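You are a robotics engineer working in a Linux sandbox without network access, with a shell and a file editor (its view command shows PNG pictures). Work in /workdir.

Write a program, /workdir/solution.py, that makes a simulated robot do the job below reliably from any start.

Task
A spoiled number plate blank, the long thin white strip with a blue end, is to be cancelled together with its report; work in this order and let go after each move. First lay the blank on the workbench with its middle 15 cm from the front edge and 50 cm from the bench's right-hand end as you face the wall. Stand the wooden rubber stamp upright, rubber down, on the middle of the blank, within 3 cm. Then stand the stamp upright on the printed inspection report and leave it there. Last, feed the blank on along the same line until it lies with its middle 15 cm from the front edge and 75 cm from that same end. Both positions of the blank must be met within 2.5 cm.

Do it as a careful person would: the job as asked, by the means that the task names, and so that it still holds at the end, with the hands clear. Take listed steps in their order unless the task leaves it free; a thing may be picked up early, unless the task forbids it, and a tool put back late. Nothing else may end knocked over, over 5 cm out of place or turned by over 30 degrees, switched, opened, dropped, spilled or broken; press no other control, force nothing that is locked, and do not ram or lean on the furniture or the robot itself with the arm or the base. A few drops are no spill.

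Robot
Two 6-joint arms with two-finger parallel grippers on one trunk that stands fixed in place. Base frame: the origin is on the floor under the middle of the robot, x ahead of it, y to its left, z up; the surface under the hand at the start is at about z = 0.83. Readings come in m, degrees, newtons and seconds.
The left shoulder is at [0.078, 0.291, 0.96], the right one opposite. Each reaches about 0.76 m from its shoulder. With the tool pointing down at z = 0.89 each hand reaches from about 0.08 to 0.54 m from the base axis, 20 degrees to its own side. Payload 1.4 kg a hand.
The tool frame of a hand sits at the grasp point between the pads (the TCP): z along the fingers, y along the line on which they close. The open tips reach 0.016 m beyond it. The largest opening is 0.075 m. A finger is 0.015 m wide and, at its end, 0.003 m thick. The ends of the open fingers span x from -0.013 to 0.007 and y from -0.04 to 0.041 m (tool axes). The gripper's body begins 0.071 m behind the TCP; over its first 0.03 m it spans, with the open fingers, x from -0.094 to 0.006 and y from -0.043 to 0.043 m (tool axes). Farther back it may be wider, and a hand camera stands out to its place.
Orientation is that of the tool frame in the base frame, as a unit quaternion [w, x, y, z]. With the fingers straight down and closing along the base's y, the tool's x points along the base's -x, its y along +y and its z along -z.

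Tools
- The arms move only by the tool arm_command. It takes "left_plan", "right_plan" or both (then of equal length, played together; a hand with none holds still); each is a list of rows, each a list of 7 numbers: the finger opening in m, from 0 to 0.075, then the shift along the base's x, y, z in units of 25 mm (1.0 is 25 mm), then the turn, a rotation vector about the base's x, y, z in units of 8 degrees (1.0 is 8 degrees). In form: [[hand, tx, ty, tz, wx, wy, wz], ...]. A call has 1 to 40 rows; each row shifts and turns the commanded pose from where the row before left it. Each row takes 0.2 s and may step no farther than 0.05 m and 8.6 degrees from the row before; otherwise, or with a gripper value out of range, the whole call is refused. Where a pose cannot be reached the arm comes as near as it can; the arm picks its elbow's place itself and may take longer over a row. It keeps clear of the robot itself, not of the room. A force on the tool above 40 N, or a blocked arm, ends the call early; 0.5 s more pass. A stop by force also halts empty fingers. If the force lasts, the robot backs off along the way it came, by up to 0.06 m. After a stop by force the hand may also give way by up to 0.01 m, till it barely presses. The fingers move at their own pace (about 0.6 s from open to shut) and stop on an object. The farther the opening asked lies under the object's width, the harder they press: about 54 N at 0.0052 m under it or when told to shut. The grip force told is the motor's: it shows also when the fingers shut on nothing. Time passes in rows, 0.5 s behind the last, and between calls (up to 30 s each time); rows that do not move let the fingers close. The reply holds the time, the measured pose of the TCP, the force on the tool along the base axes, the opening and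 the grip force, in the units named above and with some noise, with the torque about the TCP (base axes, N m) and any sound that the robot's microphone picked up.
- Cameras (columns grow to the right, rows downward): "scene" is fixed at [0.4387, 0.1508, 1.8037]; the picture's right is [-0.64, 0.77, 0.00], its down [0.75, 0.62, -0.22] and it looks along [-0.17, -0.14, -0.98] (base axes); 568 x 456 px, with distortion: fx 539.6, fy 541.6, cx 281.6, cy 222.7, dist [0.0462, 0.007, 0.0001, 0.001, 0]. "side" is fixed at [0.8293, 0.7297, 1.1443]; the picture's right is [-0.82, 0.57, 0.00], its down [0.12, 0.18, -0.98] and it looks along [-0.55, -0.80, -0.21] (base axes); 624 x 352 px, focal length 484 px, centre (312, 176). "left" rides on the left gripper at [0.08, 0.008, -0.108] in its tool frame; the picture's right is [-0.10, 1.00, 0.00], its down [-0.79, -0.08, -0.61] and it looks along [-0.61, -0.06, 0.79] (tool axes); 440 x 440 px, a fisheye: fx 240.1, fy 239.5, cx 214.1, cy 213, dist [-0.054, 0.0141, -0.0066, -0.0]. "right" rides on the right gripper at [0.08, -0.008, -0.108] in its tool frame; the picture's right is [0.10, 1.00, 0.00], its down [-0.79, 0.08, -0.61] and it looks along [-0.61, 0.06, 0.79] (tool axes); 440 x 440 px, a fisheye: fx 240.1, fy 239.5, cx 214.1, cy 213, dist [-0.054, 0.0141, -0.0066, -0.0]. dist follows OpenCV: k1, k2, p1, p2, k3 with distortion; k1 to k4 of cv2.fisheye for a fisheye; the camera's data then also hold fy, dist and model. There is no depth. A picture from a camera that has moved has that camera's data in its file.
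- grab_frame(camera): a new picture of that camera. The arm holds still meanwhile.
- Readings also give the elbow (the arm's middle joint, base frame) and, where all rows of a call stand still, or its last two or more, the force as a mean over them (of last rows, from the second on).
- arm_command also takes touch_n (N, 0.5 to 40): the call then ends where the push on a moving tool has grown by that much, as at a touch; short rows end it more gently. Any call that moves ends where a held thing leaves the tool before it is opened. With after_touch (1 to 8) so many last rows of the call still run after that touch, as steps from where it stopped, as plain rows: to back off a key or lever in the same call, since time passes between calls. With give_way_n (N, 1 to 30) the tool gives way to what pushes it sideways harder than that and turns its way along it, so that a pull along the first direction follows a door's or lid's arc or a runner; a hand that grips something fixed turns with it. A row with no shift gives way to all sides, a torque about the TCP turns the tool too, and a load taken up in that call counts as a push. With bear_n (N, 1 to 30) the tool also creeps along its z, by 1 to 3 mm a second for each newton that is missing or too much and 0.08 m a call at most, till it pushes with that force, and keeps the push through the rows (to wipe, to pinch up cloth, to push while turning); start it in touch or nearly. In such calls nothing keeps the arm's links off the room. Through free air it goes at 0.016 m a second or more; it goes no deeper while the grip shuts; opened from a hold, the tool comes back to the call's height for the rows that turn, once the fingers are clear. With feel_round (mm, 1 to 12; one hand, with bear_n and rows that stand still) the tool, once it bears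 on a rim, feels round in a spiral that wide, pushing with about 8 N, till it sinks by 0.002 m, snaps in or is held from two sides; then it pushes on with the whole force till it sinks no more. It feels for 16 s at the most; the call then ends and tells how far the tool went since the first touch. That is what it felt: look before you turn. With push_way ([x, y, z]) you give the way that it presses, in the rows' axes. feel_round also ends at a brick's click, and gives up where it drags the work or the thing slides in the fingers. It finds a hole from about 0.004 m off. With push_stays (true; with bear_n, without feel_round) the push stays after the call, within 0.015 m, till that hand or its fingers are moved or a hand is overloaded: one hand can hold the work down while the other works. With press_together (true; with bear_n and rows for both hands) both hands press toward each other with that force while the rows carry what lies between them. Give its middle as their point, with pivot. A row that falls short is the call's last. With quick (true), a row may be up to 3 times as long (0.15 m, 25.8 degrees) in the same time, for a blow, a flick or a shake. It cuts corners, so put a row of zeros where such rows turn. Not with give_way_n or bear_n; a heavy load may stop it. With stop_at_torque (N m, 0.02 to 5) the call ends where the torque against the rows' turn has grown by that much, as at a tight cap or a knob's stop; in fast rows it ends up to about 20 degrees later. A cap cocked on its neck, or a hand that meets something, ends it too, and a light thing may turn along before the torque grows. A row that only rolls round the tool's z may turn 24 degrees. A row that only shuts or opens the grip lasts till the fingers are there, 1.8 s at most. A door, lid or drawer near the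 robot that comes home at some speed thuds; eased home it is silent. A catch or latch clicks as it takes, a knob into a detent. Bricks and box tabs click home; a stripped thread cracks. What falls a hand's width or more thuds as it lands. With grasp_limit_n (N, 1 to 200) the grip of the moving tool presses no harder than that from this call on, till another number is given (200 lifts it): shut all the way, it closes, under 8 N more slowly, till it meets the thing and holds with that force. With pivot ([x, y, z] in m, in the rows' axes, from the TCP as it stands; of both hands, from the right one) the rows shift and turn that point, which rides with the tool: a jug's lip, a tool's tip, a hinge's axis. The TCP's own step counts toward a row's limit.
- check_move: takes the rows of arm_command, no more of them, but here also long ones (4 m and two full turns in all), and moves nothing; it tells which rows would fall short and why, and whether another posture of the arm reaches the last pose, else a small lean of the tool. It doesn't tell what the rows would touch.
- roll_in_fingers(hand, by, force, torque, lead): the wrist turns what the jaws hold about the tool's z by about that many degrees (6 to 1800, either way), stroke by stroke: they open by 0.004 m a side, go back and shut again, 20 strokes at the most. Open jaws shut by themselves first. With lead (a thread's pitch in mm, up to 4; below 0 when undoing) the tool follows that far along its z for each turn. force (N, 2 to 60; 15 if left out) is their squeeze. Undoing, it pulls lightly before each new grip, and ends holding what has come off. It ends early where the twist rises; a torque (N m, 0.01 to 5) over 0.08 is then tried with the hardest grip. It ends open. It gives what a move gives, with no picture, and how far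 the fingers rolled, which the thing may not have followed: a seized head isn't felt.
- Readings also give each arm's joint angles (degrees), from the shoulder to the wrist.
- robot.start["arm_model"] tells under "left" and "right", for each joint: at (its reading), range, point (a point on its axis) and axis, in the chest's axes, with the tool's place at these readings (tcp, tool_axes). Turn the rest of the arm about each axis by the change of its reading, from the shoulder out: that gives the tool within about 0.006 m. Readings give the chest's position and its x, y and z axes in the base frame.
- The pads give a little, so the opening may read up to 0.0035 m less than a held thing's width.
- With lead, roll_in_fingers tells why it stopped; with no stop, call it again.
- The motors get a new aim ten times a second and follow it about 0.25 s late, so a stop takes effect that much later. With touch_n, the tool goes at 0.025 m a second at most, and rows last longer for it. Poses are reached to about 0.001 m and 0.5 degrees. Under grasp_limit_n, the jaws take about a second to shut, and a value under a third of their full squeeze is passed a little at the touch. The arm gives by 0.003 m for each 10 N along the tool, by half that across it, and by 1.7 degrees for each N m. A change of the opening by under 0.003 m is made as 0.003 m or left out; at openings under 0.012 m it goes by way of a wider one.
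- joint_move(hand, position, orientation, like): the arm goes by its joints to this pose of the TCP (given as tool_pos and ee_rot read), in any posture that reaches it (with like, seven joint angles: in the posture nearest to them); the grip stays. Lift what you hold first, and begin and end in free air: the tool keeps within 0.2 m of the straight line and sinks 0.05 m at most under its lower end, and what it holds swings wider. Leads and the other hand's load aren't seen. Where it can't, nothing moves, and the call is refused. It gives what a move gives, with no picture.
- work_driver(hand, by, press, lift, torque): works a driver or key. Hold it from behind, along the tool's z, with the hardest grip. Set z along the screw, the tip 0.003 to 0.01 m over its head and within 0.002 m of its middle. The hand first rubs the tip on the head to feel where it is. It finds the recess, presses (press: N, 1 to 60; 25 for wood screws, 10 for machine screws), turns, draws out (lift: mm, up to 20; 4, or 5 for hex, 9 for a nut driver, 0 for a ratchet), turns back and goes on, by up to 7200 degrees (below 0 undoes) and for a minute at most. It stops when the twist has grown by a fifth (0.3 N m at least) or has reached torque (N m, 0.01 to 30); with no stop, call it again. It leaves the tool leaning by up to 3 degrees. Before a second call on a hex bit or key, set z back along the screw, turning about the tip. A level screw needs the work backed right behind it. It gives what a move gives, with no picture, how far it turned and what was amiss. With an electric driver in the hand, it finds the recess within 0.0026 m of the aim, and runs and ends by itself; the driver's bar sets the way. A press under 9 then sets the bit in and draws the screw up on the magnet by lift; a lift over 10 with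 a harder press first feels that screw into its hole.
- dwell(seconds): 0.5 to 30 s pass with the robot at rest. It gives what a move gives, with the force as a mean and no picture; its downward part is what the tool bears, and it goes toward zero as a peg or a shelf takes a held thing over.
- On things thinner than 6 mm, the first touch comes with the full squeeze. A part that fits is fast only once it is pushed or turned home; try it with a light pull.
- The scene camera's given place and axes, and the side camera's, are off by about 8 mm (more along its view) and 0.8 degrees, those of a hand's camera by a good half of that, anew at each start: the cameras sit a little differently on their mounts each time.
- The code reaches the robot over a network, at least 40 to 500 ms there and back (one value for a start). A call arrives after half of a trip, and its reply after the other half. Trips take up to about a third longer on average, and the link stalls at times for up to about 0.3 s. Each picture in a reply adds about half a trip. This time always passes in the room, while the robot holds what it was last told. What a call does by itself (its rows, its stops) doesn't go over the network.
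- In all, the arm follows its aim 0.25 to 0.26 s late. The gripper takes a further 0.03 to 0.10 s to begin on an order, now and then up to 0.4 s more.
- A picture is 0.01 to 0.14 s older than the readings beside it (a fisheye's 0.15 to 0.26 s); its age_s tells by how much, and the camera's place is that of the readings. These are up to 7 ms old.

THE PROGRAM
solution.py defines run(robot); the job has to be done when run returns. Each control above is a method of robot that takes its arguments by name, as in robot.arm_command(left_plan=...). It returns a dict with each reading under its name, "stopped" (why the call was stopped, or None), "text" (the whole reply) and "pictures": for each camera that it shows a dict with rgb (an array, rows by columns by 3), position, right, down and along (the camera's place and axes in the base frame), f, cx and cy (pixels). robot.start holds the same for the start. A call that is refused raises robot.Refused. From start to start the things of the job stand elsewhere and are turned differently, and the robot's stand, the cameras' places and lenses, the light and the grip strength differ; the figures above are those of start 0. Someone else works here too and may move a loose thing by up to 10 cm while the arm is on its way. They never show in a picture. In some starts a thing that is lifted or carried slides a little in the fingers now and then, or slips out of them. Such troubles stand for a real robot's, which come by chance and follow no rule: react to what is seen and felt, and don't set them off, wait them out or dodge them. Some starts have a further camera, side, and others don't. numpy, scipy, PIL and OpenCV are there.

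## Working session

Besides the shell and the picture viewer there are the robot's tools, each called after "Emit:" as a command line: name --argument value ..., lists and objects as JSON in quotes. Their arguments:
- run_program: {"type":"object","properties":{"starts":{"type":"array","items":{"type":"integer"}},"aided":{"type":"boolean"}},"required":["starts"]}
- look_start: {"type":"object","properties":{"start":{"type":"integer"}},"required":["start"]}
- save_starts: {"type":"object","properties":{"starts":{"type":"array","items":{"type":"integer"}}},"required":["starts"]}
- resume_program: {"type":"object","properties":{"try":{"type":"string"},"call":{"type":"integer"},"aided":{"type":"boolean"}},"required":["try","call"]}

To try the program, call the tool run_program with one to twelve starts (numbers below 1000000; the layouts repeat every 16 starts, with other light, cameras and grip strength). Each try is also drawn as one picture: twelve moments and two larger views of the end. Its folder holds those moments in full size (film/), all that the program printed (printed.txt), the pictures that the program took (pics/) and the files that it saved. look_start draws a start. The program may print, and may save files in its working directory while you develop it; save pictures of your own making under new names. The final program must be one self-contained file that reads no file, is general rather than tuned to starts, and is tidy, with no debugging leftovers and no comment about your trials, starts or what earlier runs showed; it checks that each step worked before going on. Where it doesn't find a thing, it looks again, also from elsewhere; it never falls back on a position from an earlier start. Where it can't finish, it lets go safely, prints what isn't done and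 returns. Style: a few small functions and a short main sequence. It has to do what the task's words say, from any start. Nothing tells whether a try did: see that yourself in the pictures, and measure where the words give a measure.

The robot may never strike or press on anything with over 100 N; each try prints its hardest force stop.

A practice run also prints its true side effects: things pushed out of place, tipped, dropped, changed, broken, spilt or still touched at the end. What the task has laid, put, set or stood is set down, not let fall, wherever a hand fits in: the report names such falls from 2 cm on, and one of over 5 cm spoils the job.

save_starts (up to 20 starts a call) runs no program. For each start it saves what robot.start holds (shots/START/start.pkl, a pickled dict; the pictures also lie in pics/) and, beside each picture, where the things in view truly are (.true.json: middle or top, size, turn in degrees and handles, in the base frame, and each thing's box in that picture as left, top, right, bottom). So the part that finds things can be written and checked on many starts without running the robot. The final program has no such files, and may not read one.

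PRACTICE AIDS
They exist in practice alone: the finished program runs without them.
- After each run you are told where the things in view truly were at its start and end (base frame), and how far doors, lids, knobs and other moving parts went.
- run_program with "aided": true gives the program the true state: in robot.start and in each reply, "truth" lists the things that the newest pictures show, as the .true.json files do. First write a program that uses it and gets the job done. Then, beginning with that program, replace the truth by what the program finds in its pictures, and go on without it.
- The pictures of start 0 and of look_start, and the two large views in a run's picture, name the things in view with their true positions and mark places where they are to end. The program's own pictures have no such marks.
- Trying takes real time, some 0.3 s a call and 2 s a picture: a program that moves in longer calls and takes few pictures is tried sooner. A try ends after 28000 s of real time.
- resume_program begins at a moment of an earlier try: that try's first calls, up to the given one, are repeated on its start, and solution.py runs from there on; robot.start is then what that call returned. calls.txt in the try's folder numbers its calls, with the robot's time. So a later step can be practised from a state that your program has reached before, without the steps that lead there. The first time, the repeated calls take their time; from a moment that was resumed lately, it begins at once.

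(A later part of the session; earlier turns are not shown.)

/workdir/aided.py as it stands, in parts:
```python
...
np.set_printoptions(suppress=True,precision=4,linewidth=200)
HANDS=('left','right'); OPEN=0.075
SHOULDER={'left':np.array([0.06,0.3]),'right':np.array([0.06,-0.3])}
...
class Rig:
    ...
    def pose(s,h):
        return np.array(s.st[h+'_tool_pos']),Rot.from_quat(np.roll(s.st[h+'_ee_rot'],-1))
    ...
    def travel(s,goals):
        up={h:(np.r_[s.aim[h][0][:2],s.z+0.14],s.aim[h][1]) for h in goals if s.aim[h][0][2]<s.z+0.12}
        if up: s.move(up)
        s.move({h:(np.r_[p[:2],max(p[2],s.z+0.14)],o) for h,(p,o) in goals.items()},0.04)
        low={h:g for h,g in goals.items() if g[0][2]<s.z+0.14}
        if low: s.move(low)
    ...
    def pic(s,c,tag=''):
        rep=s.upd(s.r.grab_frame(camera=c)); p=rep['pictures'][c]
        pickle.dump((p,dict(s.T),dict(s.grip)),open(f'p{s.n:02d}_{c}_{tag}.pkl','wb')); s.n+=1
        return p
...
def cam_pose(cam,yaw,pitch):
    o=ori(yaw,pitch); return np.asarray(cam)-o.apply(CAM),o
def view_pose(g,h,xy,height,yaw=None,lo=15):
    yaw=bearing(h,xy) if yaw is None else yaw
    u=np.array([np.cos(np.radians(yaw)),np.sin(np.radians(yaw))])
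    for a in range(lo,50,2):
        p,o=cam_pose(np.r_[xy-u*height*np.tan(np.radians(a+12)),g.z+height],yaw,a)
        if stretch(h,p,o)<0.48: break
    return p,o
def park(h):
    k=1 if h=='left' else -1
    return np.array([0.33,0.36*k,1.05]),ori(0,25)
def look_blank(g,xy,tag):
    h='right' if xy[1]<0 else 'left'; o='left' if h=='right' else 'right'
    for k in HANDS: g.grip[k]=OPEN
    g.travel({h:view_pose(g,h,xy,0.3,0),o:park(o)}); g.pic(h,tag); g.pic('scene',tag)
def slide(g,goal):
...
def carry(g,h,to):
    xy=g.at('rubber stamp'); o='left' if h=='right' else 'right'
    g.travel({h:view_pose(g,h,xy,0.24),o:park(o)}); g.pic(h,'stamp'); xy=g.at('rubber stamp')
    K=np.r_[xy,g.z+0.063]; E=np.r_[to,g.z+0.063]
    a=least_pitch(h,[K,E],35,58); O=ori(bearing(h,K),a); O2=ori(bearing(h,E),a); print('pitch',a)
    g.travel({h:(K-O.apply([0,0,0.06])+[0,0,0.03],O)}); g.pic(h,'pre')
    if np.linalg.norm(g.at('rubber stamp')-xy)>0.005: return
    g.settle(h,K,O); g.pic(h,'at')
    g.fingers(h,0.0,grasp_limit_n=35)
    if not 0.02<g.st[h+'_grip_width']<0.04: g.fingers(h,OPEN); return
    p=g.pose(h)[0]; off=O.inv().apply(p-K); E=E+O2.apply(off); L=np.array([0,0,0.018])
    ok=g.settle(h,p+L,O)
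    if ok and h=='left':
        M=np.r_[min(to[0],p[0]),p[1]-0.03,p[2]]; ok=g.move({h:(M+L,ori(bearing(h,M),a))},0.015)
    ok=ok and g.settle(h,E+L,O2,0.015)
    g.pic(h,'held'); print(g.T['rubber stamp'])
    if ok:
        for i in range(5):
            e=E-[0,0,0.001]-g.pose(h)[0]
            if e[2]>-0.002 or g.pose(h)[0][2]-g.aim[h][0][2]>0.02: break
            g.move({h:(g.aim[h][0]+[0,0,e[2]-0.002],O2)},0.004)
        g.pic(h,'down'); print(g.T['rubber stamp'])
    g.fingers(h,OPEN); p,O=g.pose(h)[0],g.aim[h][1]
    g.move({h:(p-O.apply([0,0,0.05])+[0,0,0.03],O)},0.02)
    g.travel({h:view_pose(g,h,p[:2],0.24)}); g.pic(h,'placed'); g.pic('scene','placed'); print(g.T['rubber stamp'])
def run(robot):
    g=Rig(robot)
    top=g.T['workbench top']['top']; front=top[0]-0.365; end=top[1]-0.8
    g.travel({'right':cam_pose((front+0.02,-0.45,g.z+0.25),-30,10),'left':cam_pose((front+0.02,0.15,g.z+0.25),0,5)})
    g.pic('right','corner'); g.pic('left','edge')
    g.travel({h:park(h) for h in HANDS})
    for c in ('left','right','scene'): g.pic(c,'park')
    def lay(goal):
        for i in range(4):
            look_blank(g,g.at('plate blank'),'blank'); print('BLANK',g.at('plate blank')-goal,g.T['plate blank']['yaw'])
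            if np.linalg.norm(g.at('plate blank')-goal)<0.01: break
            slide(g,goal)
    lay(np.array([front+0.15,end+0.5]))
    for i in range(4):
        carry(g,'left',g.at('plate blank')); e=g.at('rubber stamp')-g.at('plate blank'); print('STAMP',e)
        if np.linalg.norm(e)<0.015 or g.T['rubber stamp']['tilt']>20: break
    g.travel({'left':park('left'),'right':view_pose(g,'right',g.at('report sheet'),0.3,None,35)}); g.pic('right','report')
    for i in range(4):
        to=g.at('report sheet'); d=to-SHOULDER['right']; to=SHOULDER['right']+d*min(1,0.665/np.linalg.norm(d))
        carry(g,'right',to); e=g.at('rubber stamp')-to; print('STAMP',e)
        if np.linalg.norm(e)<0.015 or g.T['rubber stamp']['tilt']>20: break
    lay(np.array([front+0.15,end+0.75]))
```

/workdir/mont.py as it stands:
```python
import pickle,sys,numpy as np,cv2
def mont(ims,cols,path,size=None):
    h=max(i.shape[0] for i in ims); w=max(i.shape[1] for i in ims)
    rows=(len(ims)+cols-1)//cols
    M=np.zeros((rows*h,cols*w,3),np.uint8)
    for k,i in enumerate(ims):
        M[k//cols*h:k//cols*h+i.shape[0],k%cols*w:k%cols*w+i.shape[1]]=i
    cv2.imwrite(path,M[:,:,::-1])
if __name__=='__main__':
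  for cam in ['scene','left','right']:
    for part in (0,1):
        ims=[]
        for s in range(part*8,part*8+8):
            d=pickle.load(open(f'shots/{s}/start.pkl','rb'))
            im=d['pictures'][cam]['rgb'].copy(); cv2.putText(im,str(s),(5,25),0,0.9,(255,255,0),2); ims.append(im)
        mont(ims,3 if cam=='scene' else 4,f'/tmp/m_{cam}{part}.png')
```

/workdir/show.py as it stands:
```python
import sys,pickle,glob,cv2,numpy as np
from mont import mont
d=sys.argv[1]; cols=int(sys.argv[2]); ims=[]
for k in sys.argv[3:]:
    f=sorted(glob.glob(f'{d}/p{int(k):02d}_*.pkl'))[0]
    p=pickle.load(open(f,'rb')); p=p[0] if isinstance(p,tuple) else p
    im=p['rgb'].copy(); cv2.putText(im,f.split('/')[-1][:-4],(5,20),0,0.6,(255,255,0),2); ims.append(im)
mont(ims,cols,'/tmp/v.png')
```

Emit:
run_program --starts '[6]' --aided true

```text
start 6: the program ran to its end; ended at 176 s after 139 calls; force stops 0; side effects: none; picture: runs/004_start6/film.png
truly, at the start (base frame, m): plate blank middle [0.546, -0.118, 0.831], turned -90.0 degrees; workbench top top [0.705, 0.1, 0.83], turned -90.0 degrees; rubber stamp middle [0.603, 0.258, 0.869], turned -90.0 degrees; report sheet middle [0.73, -0.12, 0.83], its own corners [[0.622, -0.267, 0.83], [0.832, -0.27, 0.831], [0.838, 0.026, 0.831], [0.628, 0.03, 0.83]], 100% lying open; workbench drawer lock middle [0.382, 0.172, 0.69], turned to 90.0 degrees (shut 0.0, open 90.0); pen middle [0.645, 0.15, 0.834], turned -85.0 degrees; workbench right drawer middle [0.56, -0.125, 0.654], slid to 0.0 (shut 0.0, open 0.44)
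truly, at the end (base frame, m): plate blank middle [0.492, 0.047, 0.831], turned -91.0 degrees; workbench top top [0.705, 0.1, 0.83], turned -90.0 degrees; rubber stamp middle [0.706, -0.127, 0.869], turned -131.0 degrees; report sheet middle [0.73, -0.12, 0.83], its own corners [[0.622, -0.267, 0.83], [0.832, -0.27, 0.831], [0.838, 0.026, 0.831], [0.628, 0.03, 0.83]], 100% lying open; computer power key middle [0.692, -0.445, 0.989], slid to -0.0 (shut 0.0, open 0.004); pen middle [0.645, 0.15, 0.834], turned -85.0 degrees; workbench drawer lock middle [0.382, 0.172, 0.69], turned to 90.0 degrees (shut 0.0, open 90.0); car key middle [0.696, -0.333, 0.837], turned -10.0 degrees; socket middle [0.67, -0.57, 0.849], turned -90.0 degrees
truly, parts that move: workbench drawer lock turns from 0 (shut) to 90 (open) degrees: 90 at the start, 90 to 90 on the way, 90 at the end; workbench right drawer slides from 0 (shut) to 440 (open) mm: 0 at the start, 0 to 0 on the way, 0 at the end; computer power key slides from 0 (shut) to 4 (open) mm: -0 at the start, -0 to -0 on the way, -0 at the end; sanitiser pump slides from 0 (shut) to 13 (open) mm: -0 at the start, -0 to -0 on the way, -0 at the end; workbench left drawer slides from 0 (shut) to 440 (open) mm: 0 at the start, 0 to 0 on the way, 0 at the end; remote power key slides from 0 (shut) to 4 (open) mm: -0 at the start, -0 to -0 on the way, -0 at the end
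5 -0.0298  0.9365] err [ -0.   3. -10.] 1.1 F [8.0, -6.2, 0.1] w 0.0167 
  r 156.2 [ 0.4867 -0.3709  0.9367] err [-0.  0.  3.] 0.8 F [3.4, -0.8, 0.9] w 0.0154 
  l 158.3 [ 0.4835 -0.0298  0.8565] err [3. 1. 7.] 1.2 F [0.9, -1.7, 1.8] w 0.0167 
  r 158.3 [ 0.4867 -0.3709  0.8567] err [ 1. -0.  8.] 1.0 F [1.8, 0.1, 2.2] w 0.0154 
  l 160.1 [ 0.4835 -0.0298  0.8305] err [ 4.  0. 15.] 1.4 F [5.0, -4.9, 5.2] w 0.0166 
  r 160.1 [ 0.4867 -0.3709  0.8307] err [ 1. -1. 16.] 0.9 F [0.5, 0.4, 5.2] w 0.0154 
tips {'left': array([ 0.4902, -0.0312,  0.8286]), 'right': array([ 0.4868, -0.3719,  0.8298])}
   moved plate blank [0.486, -0.201, 0.831] [0.497, -0.135, 0.831] -90.0 0 162.2
  l 162.2 [0.4847 0.0502 0.8305] err [ 12. -12.  13.] 3.8 F [4.8, -5.7, 2.5] w 0.0139 
  r 162.2 [ 0.488  -0.2909  0.8307] err [ 11. -11.  16.] 3.4 F [6.7, -2.9, 4.8] w 0.0152 
   moved plate blank [0.497, -0.135, 0.831] [0.495, -0.052, 0.831] -91.0 0 164.4
  l 164.4 [0.4821 0.1302 0.8305] err [ 14. -11.  13.] 3.6 F [3.5, -3.0, 2.4] w 0.0139 
  r 164.4 [ 0.4843 -0.2117  0.8307] err [ 9. -9. 16.] 3.0 F [-3.6, -2.9, 4.3] w 0.0152 
   moved plate blank [0.495, -0.052, 0.831] [0.492, 0.03, 0.831] -91.0 0 166.6
  l 166.6 [0.4782 0.2101 0.8305] err [15. -9. 12.] 4.0 F [4.6, -2.3, 1.8] w 0.0139 
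  r 166.6 [ 0.4821 -0.133   0.8307] err [ 8. -6. 16.] 2.3 F [-5.6, -3.2, 2.5] w 0.0152 
   moved plate blank [0.492, 0.03, 0.831] [0.492, 0.045, 0.831] -91.0 0 167.7
  l 167.7 [0.4765 0.2267 0.8305] err [ 16. -10.  12.] 4.2 F [4.4, -3.4, 1.3] w 0.0139 
  r 167.7 [ 0.4828 -0.1184  0.8307] err [ 7. -6. 16.] 1.9 F [-6.5, -4.1, 2.1] w 0.0152 
  l 168.7 [0.4753 0.2309 0.8305] err [ 16. -11.  12.] 4.3 F [4.2, -1.6, 1.7] w 0.0139 
  r 168.7 [ 0.4841 -0.1158  0.8307] err [ 6. -6. 16.] 1.8 F [-7.8, -5.6, 3.3] w 0.0152 
  l 170.3 [0.4917 0.2198 0.8486] err [1. 2. 3.] 0.8 F [-5.5, 0.5, 0.6] w 0.0138 
  r 170.3 [ 0.4896 -0.1216  0.8526] err [-0. -1.  5.] 0.7 F [-8.6, -3.8, -0.6] w 0.0154 
  l 171.7 [0.4917 0.2198 0.8886] err [-1.  2. -8.] 0.9 F [-3.1, 1.2, -2.3] w 0.0138 
  r 171.7 [ 0.4896 -0.1216  0.8926] err [-3. -3. -8.] 1.8 F [-1.9, -0.5, -2.0] w 0.0154 
  l 173.2 [0.4917 0.2198 0.97  ] err [-1.  1. -9.] 1.1 F [-2.7, 1.0, -3.0] w 0.075 
  r 173.2 [ 0.4896 -0.1216  0.97  ] err [-1. -2.  5.] 0.5 F [-11.3, -4.6, -3.6] w 0.075 
  l 175.5 [0.3694 0.047  1.0701] err [-0.  3. -1.] 0.7 F [-1.0, 2.4, -0.9] w 0.075 
  r 175.5 [ 0.33 -0.36  1.05] err [ 2. -5.  0.] 0.8 F [3.0, 0.2, -0.7] w 0.075 
BLANK [ 0.002 -0.003] -91.0
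```

```bash
cd /workdir; cat $(ls -d runs/* | tail -1)/printed.txt | cut -c1-170 | head -95
```

```text
  r 2.7 [ 0.4445 -0.4988  0.9875] err [-3.  1.  4.] 0.5 F [-9.7, 5.5, -4.6] w 0.075 
  l 2.7 [0.4491 0.15   0.9794] err [-2. -2.  3.] 0.6 F [-2.8, 0.9, -0.7] w 0.075 
  l 5.6 [0.33 0.36 1.05] err [ 3. -1. -0.] 0.5 F [4.5, 0.5, 3.9] w 0.075 
  r 5.6 [ 0.33 -0.36  1.05] err [ 0. -2.  2.] 0.6 F [3.9, -2.2, 4.0] w 0.075 
  r 8.9 [ 0.4234 -0.118   1.0701] err [-5. -0.  2.] 0.7 F [-7.4, -5.8, -6.1] w 0.075 
  l 8.9 [0.33 0.36 1.05] err [ 2. -1. -1.] 0.4 F [2.6, -0.5, 2.1] w 0.075 
BLANK [0.056 0.082] -90.0
  l 12.4 [0.5434 0.0537 0.97  ] err [0. 3. 9.] 1.1 F [-10.8, 4.8, -3.7] w 0.0154 
  r 12.4 [ 0.5467 -0.288   0.97  ] err [-3.  1.  6.] 0.6 F [-12.2, -0.6, -4.1] w 0.0149 
  l 13.6 [0.5434 0.0537 0.9365] err [  1.   2. -10.] 1.3 F [8.4, -3.5, 1.0] w 0.0154 
  r 13.6 [ 0.5467 -0.288   0.9367] err [ -4.   1. -12.] 1.7 F [6.1, 1.1, -0.4] w 0.0149 
  l 15.7 [0.5434 0.0537 0.8565] err [ 4. -0.  8.] 1.3 F [1.2, -0.8, 2.9] w 0.0154 
  r 15.7 [ 0.5467 -0.288   0.8567] err [-0.  1.  5.] 0.5 F [4.5, 1.1, 0.7] w 0.0149 
  l 17.5 [0.5434 0.0537 0.8305] err [ 5. -0. 14.] 1.4 F [2.1, -1.0, 3.4] w 0.0154 
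  r 17.5 [ 0.5467 -0.288   0.8307] err [ 1.  1. 15.] 1.0 F [-0.5, 0.6, 6.3] w 0.0149 
tips {'left': array([0.5509, 0.0517, 0.8281]), 'right': array([ 0.547 , -0.2867,  0.8294])}
   moved plate blank [0.546, -0.118, 0.831] [0.519, -0.179, 0.831] -89.0 0 19.6
  l 19.6 [ 0.4983 -0.0124  0.8305] err [18.  3. 14.] 3.9 F [1.1, 2.0, 2.6] w 0.0151 
  r 19.6 [ 0.5016 -0.3541  0.8307] err [19.  6. 16.] 4.5 F [7.6, 1.4, 4.6] w 0.015 
   moved plate blank [0.519, -0.179, 0.831] [0.493, -0.201, 0.831] -89.0 0 21.2
  l 21.2 [ 0.4728 -0.0315  0.8305] err [18. -0. 15.] 4.0 F [6.9, -2.5, 2.4] w 0.0152 
  r 21.2 [ 0.4713 -0.3745  0.8307] err [23.  4. 15.] 5.4 F [5.5, 0.1, 3.9] w 0.015 
  l 22.2 [ 0.4732 -0.0288  0.8305] err [17. -3. 14.] 4.2 F [6.9, -4.6, 2.5] w 0.0152 
  r 22.2 [ 0.4678 -0.373   0.8307] err [26.  3. 15.] 6.2 F [6.1, 0.2, 4.5] w 0.015 
  l 23.1 [ 0.4737 -0.0261  0.8305] err [17. -5. 14.] 4.2 F [5.2, -2.7, 2.9] w 0.0152 
  r 23.1 [ 0.4644 -0.3716  0.8307] err [27.  1. 15.] 6.6 F [6.3, -0.6, 3.1] w 0.0149 
   moved plate blank [0.492, -0.201, 0.831] [0.486, -0.2, 0.831] -90.0 0 24.9
  l 24.9 [ 0.4902 -0.0314  0.8506] err [-1. -1.  4.] 0.8 F [-7.7, 5.1, -0.7] w 0.0154 
  r 24.9 [ 0.4915 -0.3702  0.8517] err [-2.  1.  3.] 0.8 F [-5.9, 0.4, -0.4] w 0.0149 
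  l 26.2 [ 0.4902 -0.0314  0.8906] err [ -3.   0. -10.] 1.0 F [3.0, -2.9, -1.5] w 0.0154 
  r 26.2 [ 0.4915 -0.3702  0.8917] err [-5.  2. -7.] 1.0 F [-2.0, 0.1, -2.9] w 0.0149 
  r 27.6 [ 0.4915 -0.3702  0.97  ] err [-2.  1. -7.] 1.0 F [-5.1, 0.6, -4.2] w 0.075 
  l 27.6 [ 0.4902 -0.0314  0.97  ] err [ 1. -0.  4.] 0.7 F [1.9, -1.2, 1.2] w 0.075 
  r 30.6 [ 0.4278 -0.2     1.0501] err [-1.  1. -4.] 0.7 F [6.1, 1.0, 3.2] w 0.075 
  l 30.6 [0.33 0.36 1.05] err [-1.  3. -6.] 1.2 F [0.4, -1.0, -3.8] w 0.075 
BLANK [-0.004  0.   ] -90.0
  l 33.3 [0.5292 0.2637 1.0101] err [-3.  1.  2.] 0.4 F [-10.8, 0.9, -5.6] w 0.075 
  r 33.3 [ 0.33 -0.36  1.05] err [-1. -0.  2.] 0.4 F [3.6, 0.3, 2.2] w 0.075 
pitch 58
  l 35.4 [0.5523 0.2619 0.97  ] err [ 1.  1. -6.] 1.2 F [6.3, -0.6, 0.9] w 0.075 
  l 36.4 [0.5523 0.2619 0.9548] err [-0.  1.  1.] 0.3 F [1.6, 0.8, 2.5] w 0.075 
  l 39.3 [0.603 0.258 0.893] err [-5.  2. -1.] 0.8 F [-6.1, -0.1, 1.6] w 0.075 
  l 40.3 [0.6072 0.2567 0.8938] err [-3.  2.  0.] 0.3 F [-4.4, 0.7, -0.4] w 0.075 
  grip left 0.0286 34.7 [0.6042, 0.2589, 0.894]
   moved rubber stamp [0.603, 0.257, 0.869] [0.597, 0.258, 0.869] -90.0 2 44.4
  l 44.4 [0.6042 0.2589 0.912 ] err [ -5.   2. -16.] 2.2 F [-0.6, 0.0, -2.6] w 0.0286 
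   moved rubber stamp [0.597, 0.258, 0.869] [0.6, 0.258, 0.883] -90.0 2 45.6
  l 45.6 [0.6084 0.2575 0.925 ] err [ -6.   2. -16.] 2.2 F [-5.0, 0.2, -3.2] w 0.0286 
   moved rubber stamp [0.6, 0.258, 0.883] [0.604, 0.257, 0.889] -90.0 1 46.5
  l 46.5 [0.61   0.2573 0.9275] err [ -4.   2. -13.] 1.7 F [-1.4, -0.2, -2.1] w 0.0286 
   moved rubber stamp [0.604, 0.257, 0.889] [0.484, 0.231, 0.879] -95.0 1 49.1
  l 49.1 [0.486  0.2289 0.912 ] err [-1.  3. -8.] 1.6 F [5.0, 0.4, -2.1] w 0.0286 
   moved rubber stamp [0.484, 0.231, 0.879] [0.484, -0.204, 0.882] -134.0 1 55.6
  l 55.6 [ 0.4875 -0.2002  0.912 ] err [1. 5. 0.] 0.8 F [-8.2, 10.1, -0.7] w 0.0286 
  l 56.6 [ 0.4866 -0.2038  0.9118] err [ 1.  4. -0.] 0.6 F [-8.9, 10.1, -0.9] w 0.0286 
{'name': 'rubber stamp', 'centre': [0.483, -0.208, 0.881], 'size': [0.062, 0.032, 0.078], 'yaw': -135.0, 'tilt': 1, 'foot_top_z': [0.842, 0.921], 'handles': [[0.483, -0.2
   moved rubber stamp [0.483, -0.208, 0.881] [0.484, -0.211, 0.87] -135.0 0 59.0
  l 59.0 [ 0.4866 -0.2038  0.8912] err [2. 1. 9.] 0.7 F [2.2, -0.2, 2.4] w 0.0286 
  l 60.3 [ 0.4866 -0.2038  0.8817] err [ 4. -2. 19.] 1.8 F [3.0, -3.2, 3.5] w 0.0286 
  l 61.7 [ 0.4866 -0.2038  0.8724] err [ 6. -5. 27.] 3.3 F [0.2, 0.7, 3.4] w 0.0286 
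{'name': 'rubber stamp', 'centre': [0.49, -0.218, 0.871], 'size': [0.062, 0.032, 0.078], 'yaw': -135.0, 'tilt': 3, 'foot_top_z': [0.831, 0.911], 'handles': [[0.489, -0.21
  grip left 0.075 0.0 [0.4894, -0.2054, 0.8853]
  l 65.2 [ 0.4619 -0.1731  0.9418] err [ 4. -2. -2.] 0.5 F [5.4, -5.0, 0.0] w 0.075 
  l 66.1 [ 0.4619 -0.1731  0.97  ] err [  1.   3. -17.] 1.5 F [-1.3, 2.0, -3.2] w 0.075 
  l 67.7 [ 0.3818 -0.0787  1.0364] err [  3.   1. -10.] 1.0 F [3.4, -4.1, 0.9] w 0.075 
{'name': 'rubber stamp', 'centre': [0.491, -0.22, 0.87], 'size': [0.062, 0.032, 0.078], 'yaw': -135.0, 'tilt': 0, 'foot_top_z': [0.831, 0.909], 'handles': [[0.491, -0.22,
STAMP [ 0.005 -0.02 ]
  l 69.4 [ 0.3849 -0.092   1.0364] err [1. 2. 5.] 0.6 F [-6.6, 8.3, -5.4] w 0.075 
  r 69.4 [ 0.33 -0.36  1.05] err [-2. -1.  1.] 0.5 F [3.0, -0.8, 1.3] w 0.075 
pitch 58
  l 71.4 [ 0.4585 -0.1808  0.97  ] err [-2.  2.  3.] 0.9 F [-7.2, 8.4, -2.5] w 0.075 
  l 72.3 [ 0.4585 -0.1808  0.9548] err [ 1. -0. 10.] 0.8 F [4.5, -5.3, 2.4] w 0.075 
  l 75.2 [ 0.491 -0.22   0.893] err [-1.  0.  3.] 0.5 F [-5.0, 6.1, 0.7] w 0.075 
  l 76.2 [ 0.4915 -0.2202  0.8904] err [-1.  0.  3.] 0.5 F [-5.1, 5.8, 0.0] w 0.075 
   moved rubber stamp [0.491, -0.22, 0.87] [0.482, -0.227, 0.87] -136.0 0 79.3
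  grip left 0.0299 35.5 [0.4915, -0.2209, 0.8951]
   moved rubber stamp [0.482, -0.227, 0.87] [0.48, -0.225, 0.876] -136.0 2 80.7
  l 80.7 [ 0.4915 -0.2209  0.9131] err [ -1.   2. -11.] 1.5 F [1.5, -2.0, -0.7] w 0.0299 
   moved rubber stamp [0.48, -0.225, 0.876] [0.479, -0.232, 0.87] -137.0 0 82.8
  l 82.8 [ 0.4925 -0.2228  0.9218] err [-2.  0. -4.] 0.8 F [-6.5, 6.5, -1.7] w 0.0 stopped in row 1 (left hand): the held thing left the tool; the commanded pose is now t
{'name': 'rubber stamp', 'centre': [0.479, -0.232, 0.87], 'size': [0.062, 0.032, 0.078], 'yaw': -137.0, 'tilt': 0, 'foot_top_z': [0.831, 0.909], 'handles': [[0.479, -0.23
  grip left 0.075 0.1 [0.4916, -0.222, 0.9177]
  l 86.1 [ 0.4646 -0.1897  0.9747] err [ 4. -1. -5.] 0.2 F [8.8, -11.3, 1.1] w 0.075 
  l 87.6 [ 0.3857 -0.0939  1.0364] err [  3.   2. -10.] 0.9 F [-2.9, 3.3, -4.0] w 0.075 
{'name': 'rubber stamp', 'centre': [0.479, -0.232, 0.87], 'size': [0.062, 0.032, 0.078], 'yaw': -137.0, 'tilt': 0, 'foot_top_z': [0.831, 0.909], 'handles': [[0.479, -0.23
STAMP [-0.007 -0.031]
  l 89.3 [ 0.3761 -0.1014  1.0364] err [  2.   2. -10.] 0.9 F [-0.1, -0.1, -1.7] w 0.075 
  r 89.3 [ 0.33 -0.36  1.05] err [-2. -0.  1.] 0.5 F [-0.3, 0.4, 0.1] w 0.075 
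pitch 58
  l 91.3 [ 0.4475 -0.192   0.97  ] err [-0.  1.  7.] 0.5 F [-2.1, 3.3, 1.0] w 0.075 
  l 92.2 [ 0.4475 -0.192   0.9548] err [ 1.  0. 10.] 0.7 F [0.9, 0.1, 3.7] w 0.075 
  l 95.2 [ 0.479 -0.232  0.893] err [-1.  1.  4.] 0.3 F [-8.9, 11.8, -1.0] w 0.075 
  l 96.2 [ 0.4796 -0.233   0.8894] err [-1.  2.  5.] 0.1 F [-4.9, 4.6, 0.5] w 0.075 
   moved rubber stamp [0.479, -0.232, 0.87] [0.47, -0.24, 0.87] -137.0 0 99.1
  grip left 0.0302 35.0 [0.4793, -0.2314, 0.8951]
```

```bash
cd /workdir; cat runs/004_start6/printed.txt | sed -n 96,150p | sed -e "s/'size.*'yaw'/yaw/" -e "s/'handles.*//" | cut -c1-130
```

```text
  l 100.5 [ 0.4793 -0.2314  0.9131] err [ -2.   3. -16.] 1.2 F [-0.9, 2.8, -2.3] w 0.0302 
   moved rubber stamp [0.468, -0.236, 0.871] [0.471, -0.24, 0.893] -137.0 1 101.6
  l 101.6 [ 0.4809 -0.2339  0.9258] err [-1.  2. -8.] 0.5 F [-3.6, 4.3, -2.1] w 0.0302 
  l 102.6 [ 0.4802 -0.2338  0.9217] err [-0.  2. -4.] 0.5 F [3.7, -4.5, 0.2] w 0.0302 
  l 103.5 [ 0.4799 -0.2334  0.9183] err [-1.  2. -6.] 0.8 F [2.7, -2.5, -0.9] w 0.0302 
   moved rubber stamp [0.47, -0.239, 0.887] [0.475, -0.266, 0.898] -138.0 1 104.7
  l 104.7 [ 0.4793 -0.2614  0.9131] err [2. 4. 6.] 0.5 F [-3.5, 5.1, -0.2] w 0.0302 
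   moved rubber stamp [0.475, -0.266, 0.898] [0.474, -0.208, 0.876] -135.0 1 106.5
  l 106.5 [ 0.4863 -0.2004  0.9131] err [ -3.   1. -12.] 1.6 F [6.3, -7.9, -0.2] w 0.0302 
  l 107.4 [ 0.4886 -0.2014  0.9227] err [ -4.   3. -17.] 1.9 F [-1.6, 2.5, -2.2] w 0.0302 
   moved rubber stamp [0.476, -0.206, 0.88] [0.478, -0.209, 0.89] -135.0 1 108.4
  l 108.4 [ 0.4896 -0.2033  0.9289] err [ -3.   3. -14.] 1.4 F [-6.2, 7.2, -2.4] w 0.0302 
{'name': 'rubber stamp', 'centre': [0.478, -0.209, 0.891], yaw: -135.0, 'tilt': 1, 'foot_top_z': [0.852, 0.93], 
  l 110.7 [ 0.4896 -0.2033  0.906 ] err [-2.  1.  4.] 0.2 F [0.9, -2.0, 1.8] w 0.0302 
   moved rubber stamp [0.479, -0.211, 0.886] [0.48, -0.211, 0.871] -135.0 1 112.5
  l 112.5 [ 0.4896 -0.2033  0.8878] err [-1.  1.  7.] 0.2 F [-0.4, -0.9, 2.5] w 0.0302 
{'name': 'rubber stamp', 'centre': [0.48, -0.211, 0.871], yaw: -135.0, 'tilt': 1, 'foot_top_z': [0.831, 0.91], 
  grip left 0.075 0.0 [0.4885, -0.2028, 0.8945]
  l 115.8 [ 0.461  -0.1705  0.951 ] err [ 3. -2. -5.] 0.3 F [6.7, -7.5, -0.2] w 0.075 
  l 117.3 [ 0.3807 -0.0763  1.0364] err [ 3.  2. -8.] 0.6 F [0.0, -0.5, -2.9] w 0.075 
{'name': 'rubber stamp', 'centre': [0.48, -0.212, 0.87], yaw: -135.0, 'tilt': 0, 'foot_top_z': [0.831, 0.909], 
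STAMP [-0.006 -0.011]
  l 121.1 [0.33 0.36 1.05] err [0. 2. 0.] 0.8 F [-1.5, -1.8, -0.9] w 0.075 
  r 121.1 [ 0.4979 -0.1824  1.0964] err [-3. -1.  2.] 0.3 F [-8.1, -3.1, -6.5] w 0.075 
  r 123.0 [ 0.4633 -0.2155  0.9864] err [-1.  1.  6.] 1.0 F [1.7, 0.3, 2.8] w 0.075 
  l 123.0 [0.33 0.36 1.05] err [-0.  2.  0.] 0.8 F [-1.8, -0.7, -1.9] w 0.075 
pitch 58
  r 125.6 [ 0.4302 -0.2224  0.97  ] err [-1. -1.  1.] 0.9 F [5.0, 1.5, 1.8] w 0.075 
  r 126.5 [ 0.4302 -0.2224  0.9548] err [-1. -2.  5.] 0.3 F [1.7, 2.6, 2.6] w 0.075 
  r 129.5 [ 0.48  -0.212  0.893] err [-7. -2. -2.] 1.2 F [-5.6, -0.3, 1.8] w 0.075 
  r 130.4 [ 0.4858 -0.2106  0.8943] err [-4. -1.  0.] 0.6 F [-3.0, -0.6, 0.9] w 0.075 
  grip right 0.0299 35.8 [0.4823, -0.2114, 0.895]
   moved rubber stamp [0.48, -0.212, 0.87] [0.473, -0.214, 0.879] -135.0 2 134.5
  r 134.5 [ 0.4823 -0.2114  0.913 ] err [-6. -2. -9.] 2.0 F [0.2, -0.8, -3.6] w 0.0299 
   moved rubber stamp [0.473, -0.214, 0.879] [0.479, -0.213, 0.887] -135.0 2 135.5
  r 135.5 [ 0.4872 -0.2101  0.9201] err [-6. -1. -8.] 1.8 F [-2.1, -1.5, -2.7] w 0.0299 
   moved rubber stamp [0.479, -0.213, 0.887] [0.699, -0.132, 0.889] -132.0 1 139.4
  r 139.4 [ 0.7045 -0.1267  0.913 ] err [-4. -4.  3.] 1.0 F [-11.1, -3.3, -1.5] w 0.0299 
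  r 140.4 [ 0.7075 -0.1239  0.9108] err [-3. -4.  3.] 0.8 F [-10.1, -3.0, -1.4] w 0.0299 
{'name': 'rubber stamp', 'centre': [0.702, -0.129, 0.887], yaw: -132.0, 'tilt': 1, 'foot_top_z': [0.848, 0.927], 
   moved rubber stamp [0.702, -0.129, 0.887] [0.704, -0.128, 0.871] -132.0 1 142.7
  r 142.7 [ 0.7075 -0.1239  0.8891] err [-2. -3.  8.] 0.8 F [-2.4, -0.9, 2.4] w 0.0299 
  r 143.9 [ 0.7075 -0.1239  0.8838] err [ 0. -2. 12.] 0.5 F [1.3, 1.0, 2.2] w 0.0299 
{'name': 'rubber stamp', 'centre': [0.706, -0.127, 0.87], yaw: -132.0, 'tilt': 1, 'foot_top_z': [0.83, 0.909], 
  grip right 0.0748 0.1 [0.7078, -0.125, 0.8947]
  r 147.2 [ 0.6668 -0.136   0.9512] err [ 2. -1. -3.] 0.5 F [8.9, 3.1, -0.7] w 0.0748 
  r 148.8 [ 0.5473 -0.1684  1.0364] err [-1. -1. -7.] 1.3 F [2.5, 0.9, -1.5] w 0.0748 
{'name': 'rubber stamp', 'centre': [0.706, -0.127, 0.869], yaw: -131.0, 'tilt': 0, 'foot_top_z': [0.83, 0.908], 
STAMP [0.0038 0.0005]
  r 151.3 [ 0.4278 -0.201   1.0501] err [-1.  0. -1.] 0.9 F [8.6, 1.8, 5.3] w 0.0748 
  l 151.3 [0.33 0.36 1.05] err [-0.  2.  0.] 0.8 F [-2.4, -1.7, -2.2] w 0.075 
BLANK [-0.004 -0.251] -90.0
  l 155.0 [ 0.4835 -0.0298  0.97  ] err [-0.  4.  4.] 0.4 F [-7.2, 6.1, -3.6] w 0.0167 
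  r 155.0 [ 0.4867 -0.3709  0.97  ] err [-3.  1.  3.] 0.8 F [-12.1, 2.1, -4.4] w 0.0154 
  l 156.2 [ 0.4835 -0.0298  0.9365] err [ -0.   3. -10.] 1.1 F [8.0, -6.2, 0.1] w 0.0167 
```

```bash
cd /workdir; ls runs/004_start6/*.pkl | xargs -n1 basename | tr '\n' ' '; python3 show.py runs/004_start6 4 0 1 2 5 7 11 12 13 15 18 19 20
```

```text
p00_right_corner.pkl p01_left_edge.pkl p02_left_park.pkl p03_right_park.pkl p04_scene_park.pkl p05_right_blank.pkl p06_scene_blank.pkl p07_left_hover.pkl p08_right_hover.pkl p09_right_blank.pkl p10_scene_blank.pkl p11_left_stamp.pkl p12_left_pre.pkl p13_left_at.pkl p14_left_held.pkl p15_left_down.pkl p16_left_placed.pkl p17_scene_placed.pkl p18_left_stamp.pkl p19_left_pre.pkl p20_left_at.pkl p21_left_held.pkl p22_left_placed.pkl p23_scene_placed.pkl p24_left_stamp.pkl p25_left_pre.pkl p26_left_at.pkl p27_left_held.pkl p28_left_down.pkl p29_left_placed.pkl p30_scene_placed.pkl p31_right_report.pkl p32_right_stamp.pkl p33_right_pre.pkl p34_right_at.pkl p35_right_held.pkl p36_right_down.pkl p37_right_placed.pkl p38_scene_placed.pkl p39_right_blank.pkl p40_scene_blank.pkl p41_left_hover.pkl p42_right_hover.pkl p43_left_blank.pkl p44_scene_blank.pkl 
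```

View /tmp/v.png

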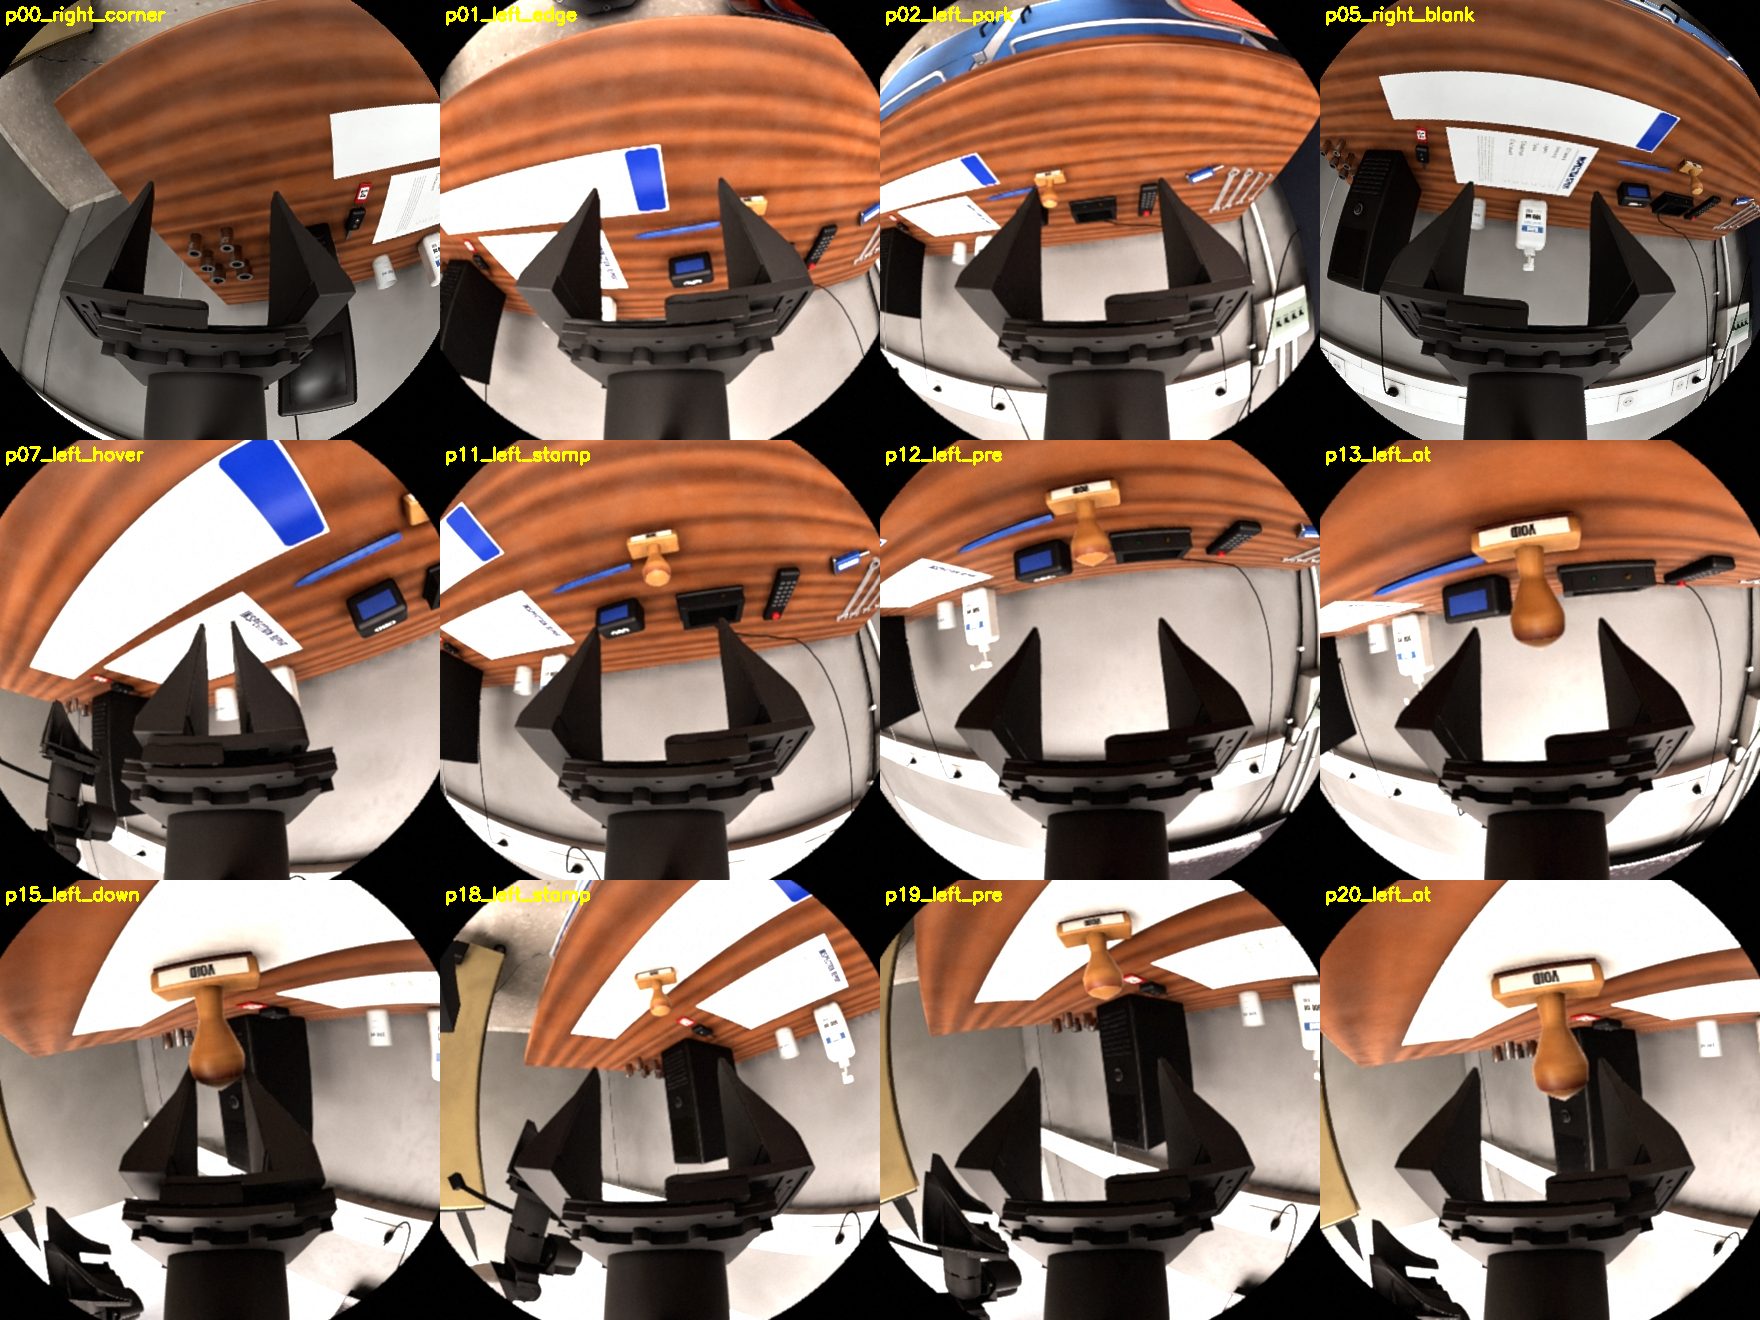

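```bash
cd /workdir; python3 - <<'E'
s=open('aided.py').read()
s=s.replace("HANDS=('left'","import builtins\ndef print(*a):\n    with open('log.txt','a') as f: builtins.print(*a,file=f)\nHANDS=('left'")
s=s.replace("cam_pose((front+0.02,0.15,g.z+0.25),0,5)","cam_pose((front+0.02,0.2,g.z+0.25),-45,10)")
s=s.replace("if np.linalg.norm(e)<0.015 or","if np.linalg.norm(e)<0.025 or")
s=s.replace("if e[2]>-0.002 or g.pose(h)[0][2]-g.aim[h][0][2]>0.02: break","if e[2]>-0.002 or g.pose(h)[0][2]-g.aim[h][0][2]>0.014: break")
s=s.replace("g.pic(h,'down'); ","")
s=s.replace("    g.travel({h:view_pose(g,h,p[:2],0.24)}); g.pic(h,'placed'); g.pic('scene','placed')","    g.travel({h:view_pose(g,h,p[:2],0.24)}); g.pic(h,'placed')")
s=s.replace("g.pic(h,tag); g.pic('scene',tag)","g.pic(h,tag)")
s+="    g.travel({h:park(h) for h in HANDS}); g.pic('scene','end')\n"
open('aided.py','w').write(s)
E
cp aided.py solution.py
```

```text
(no output)
```

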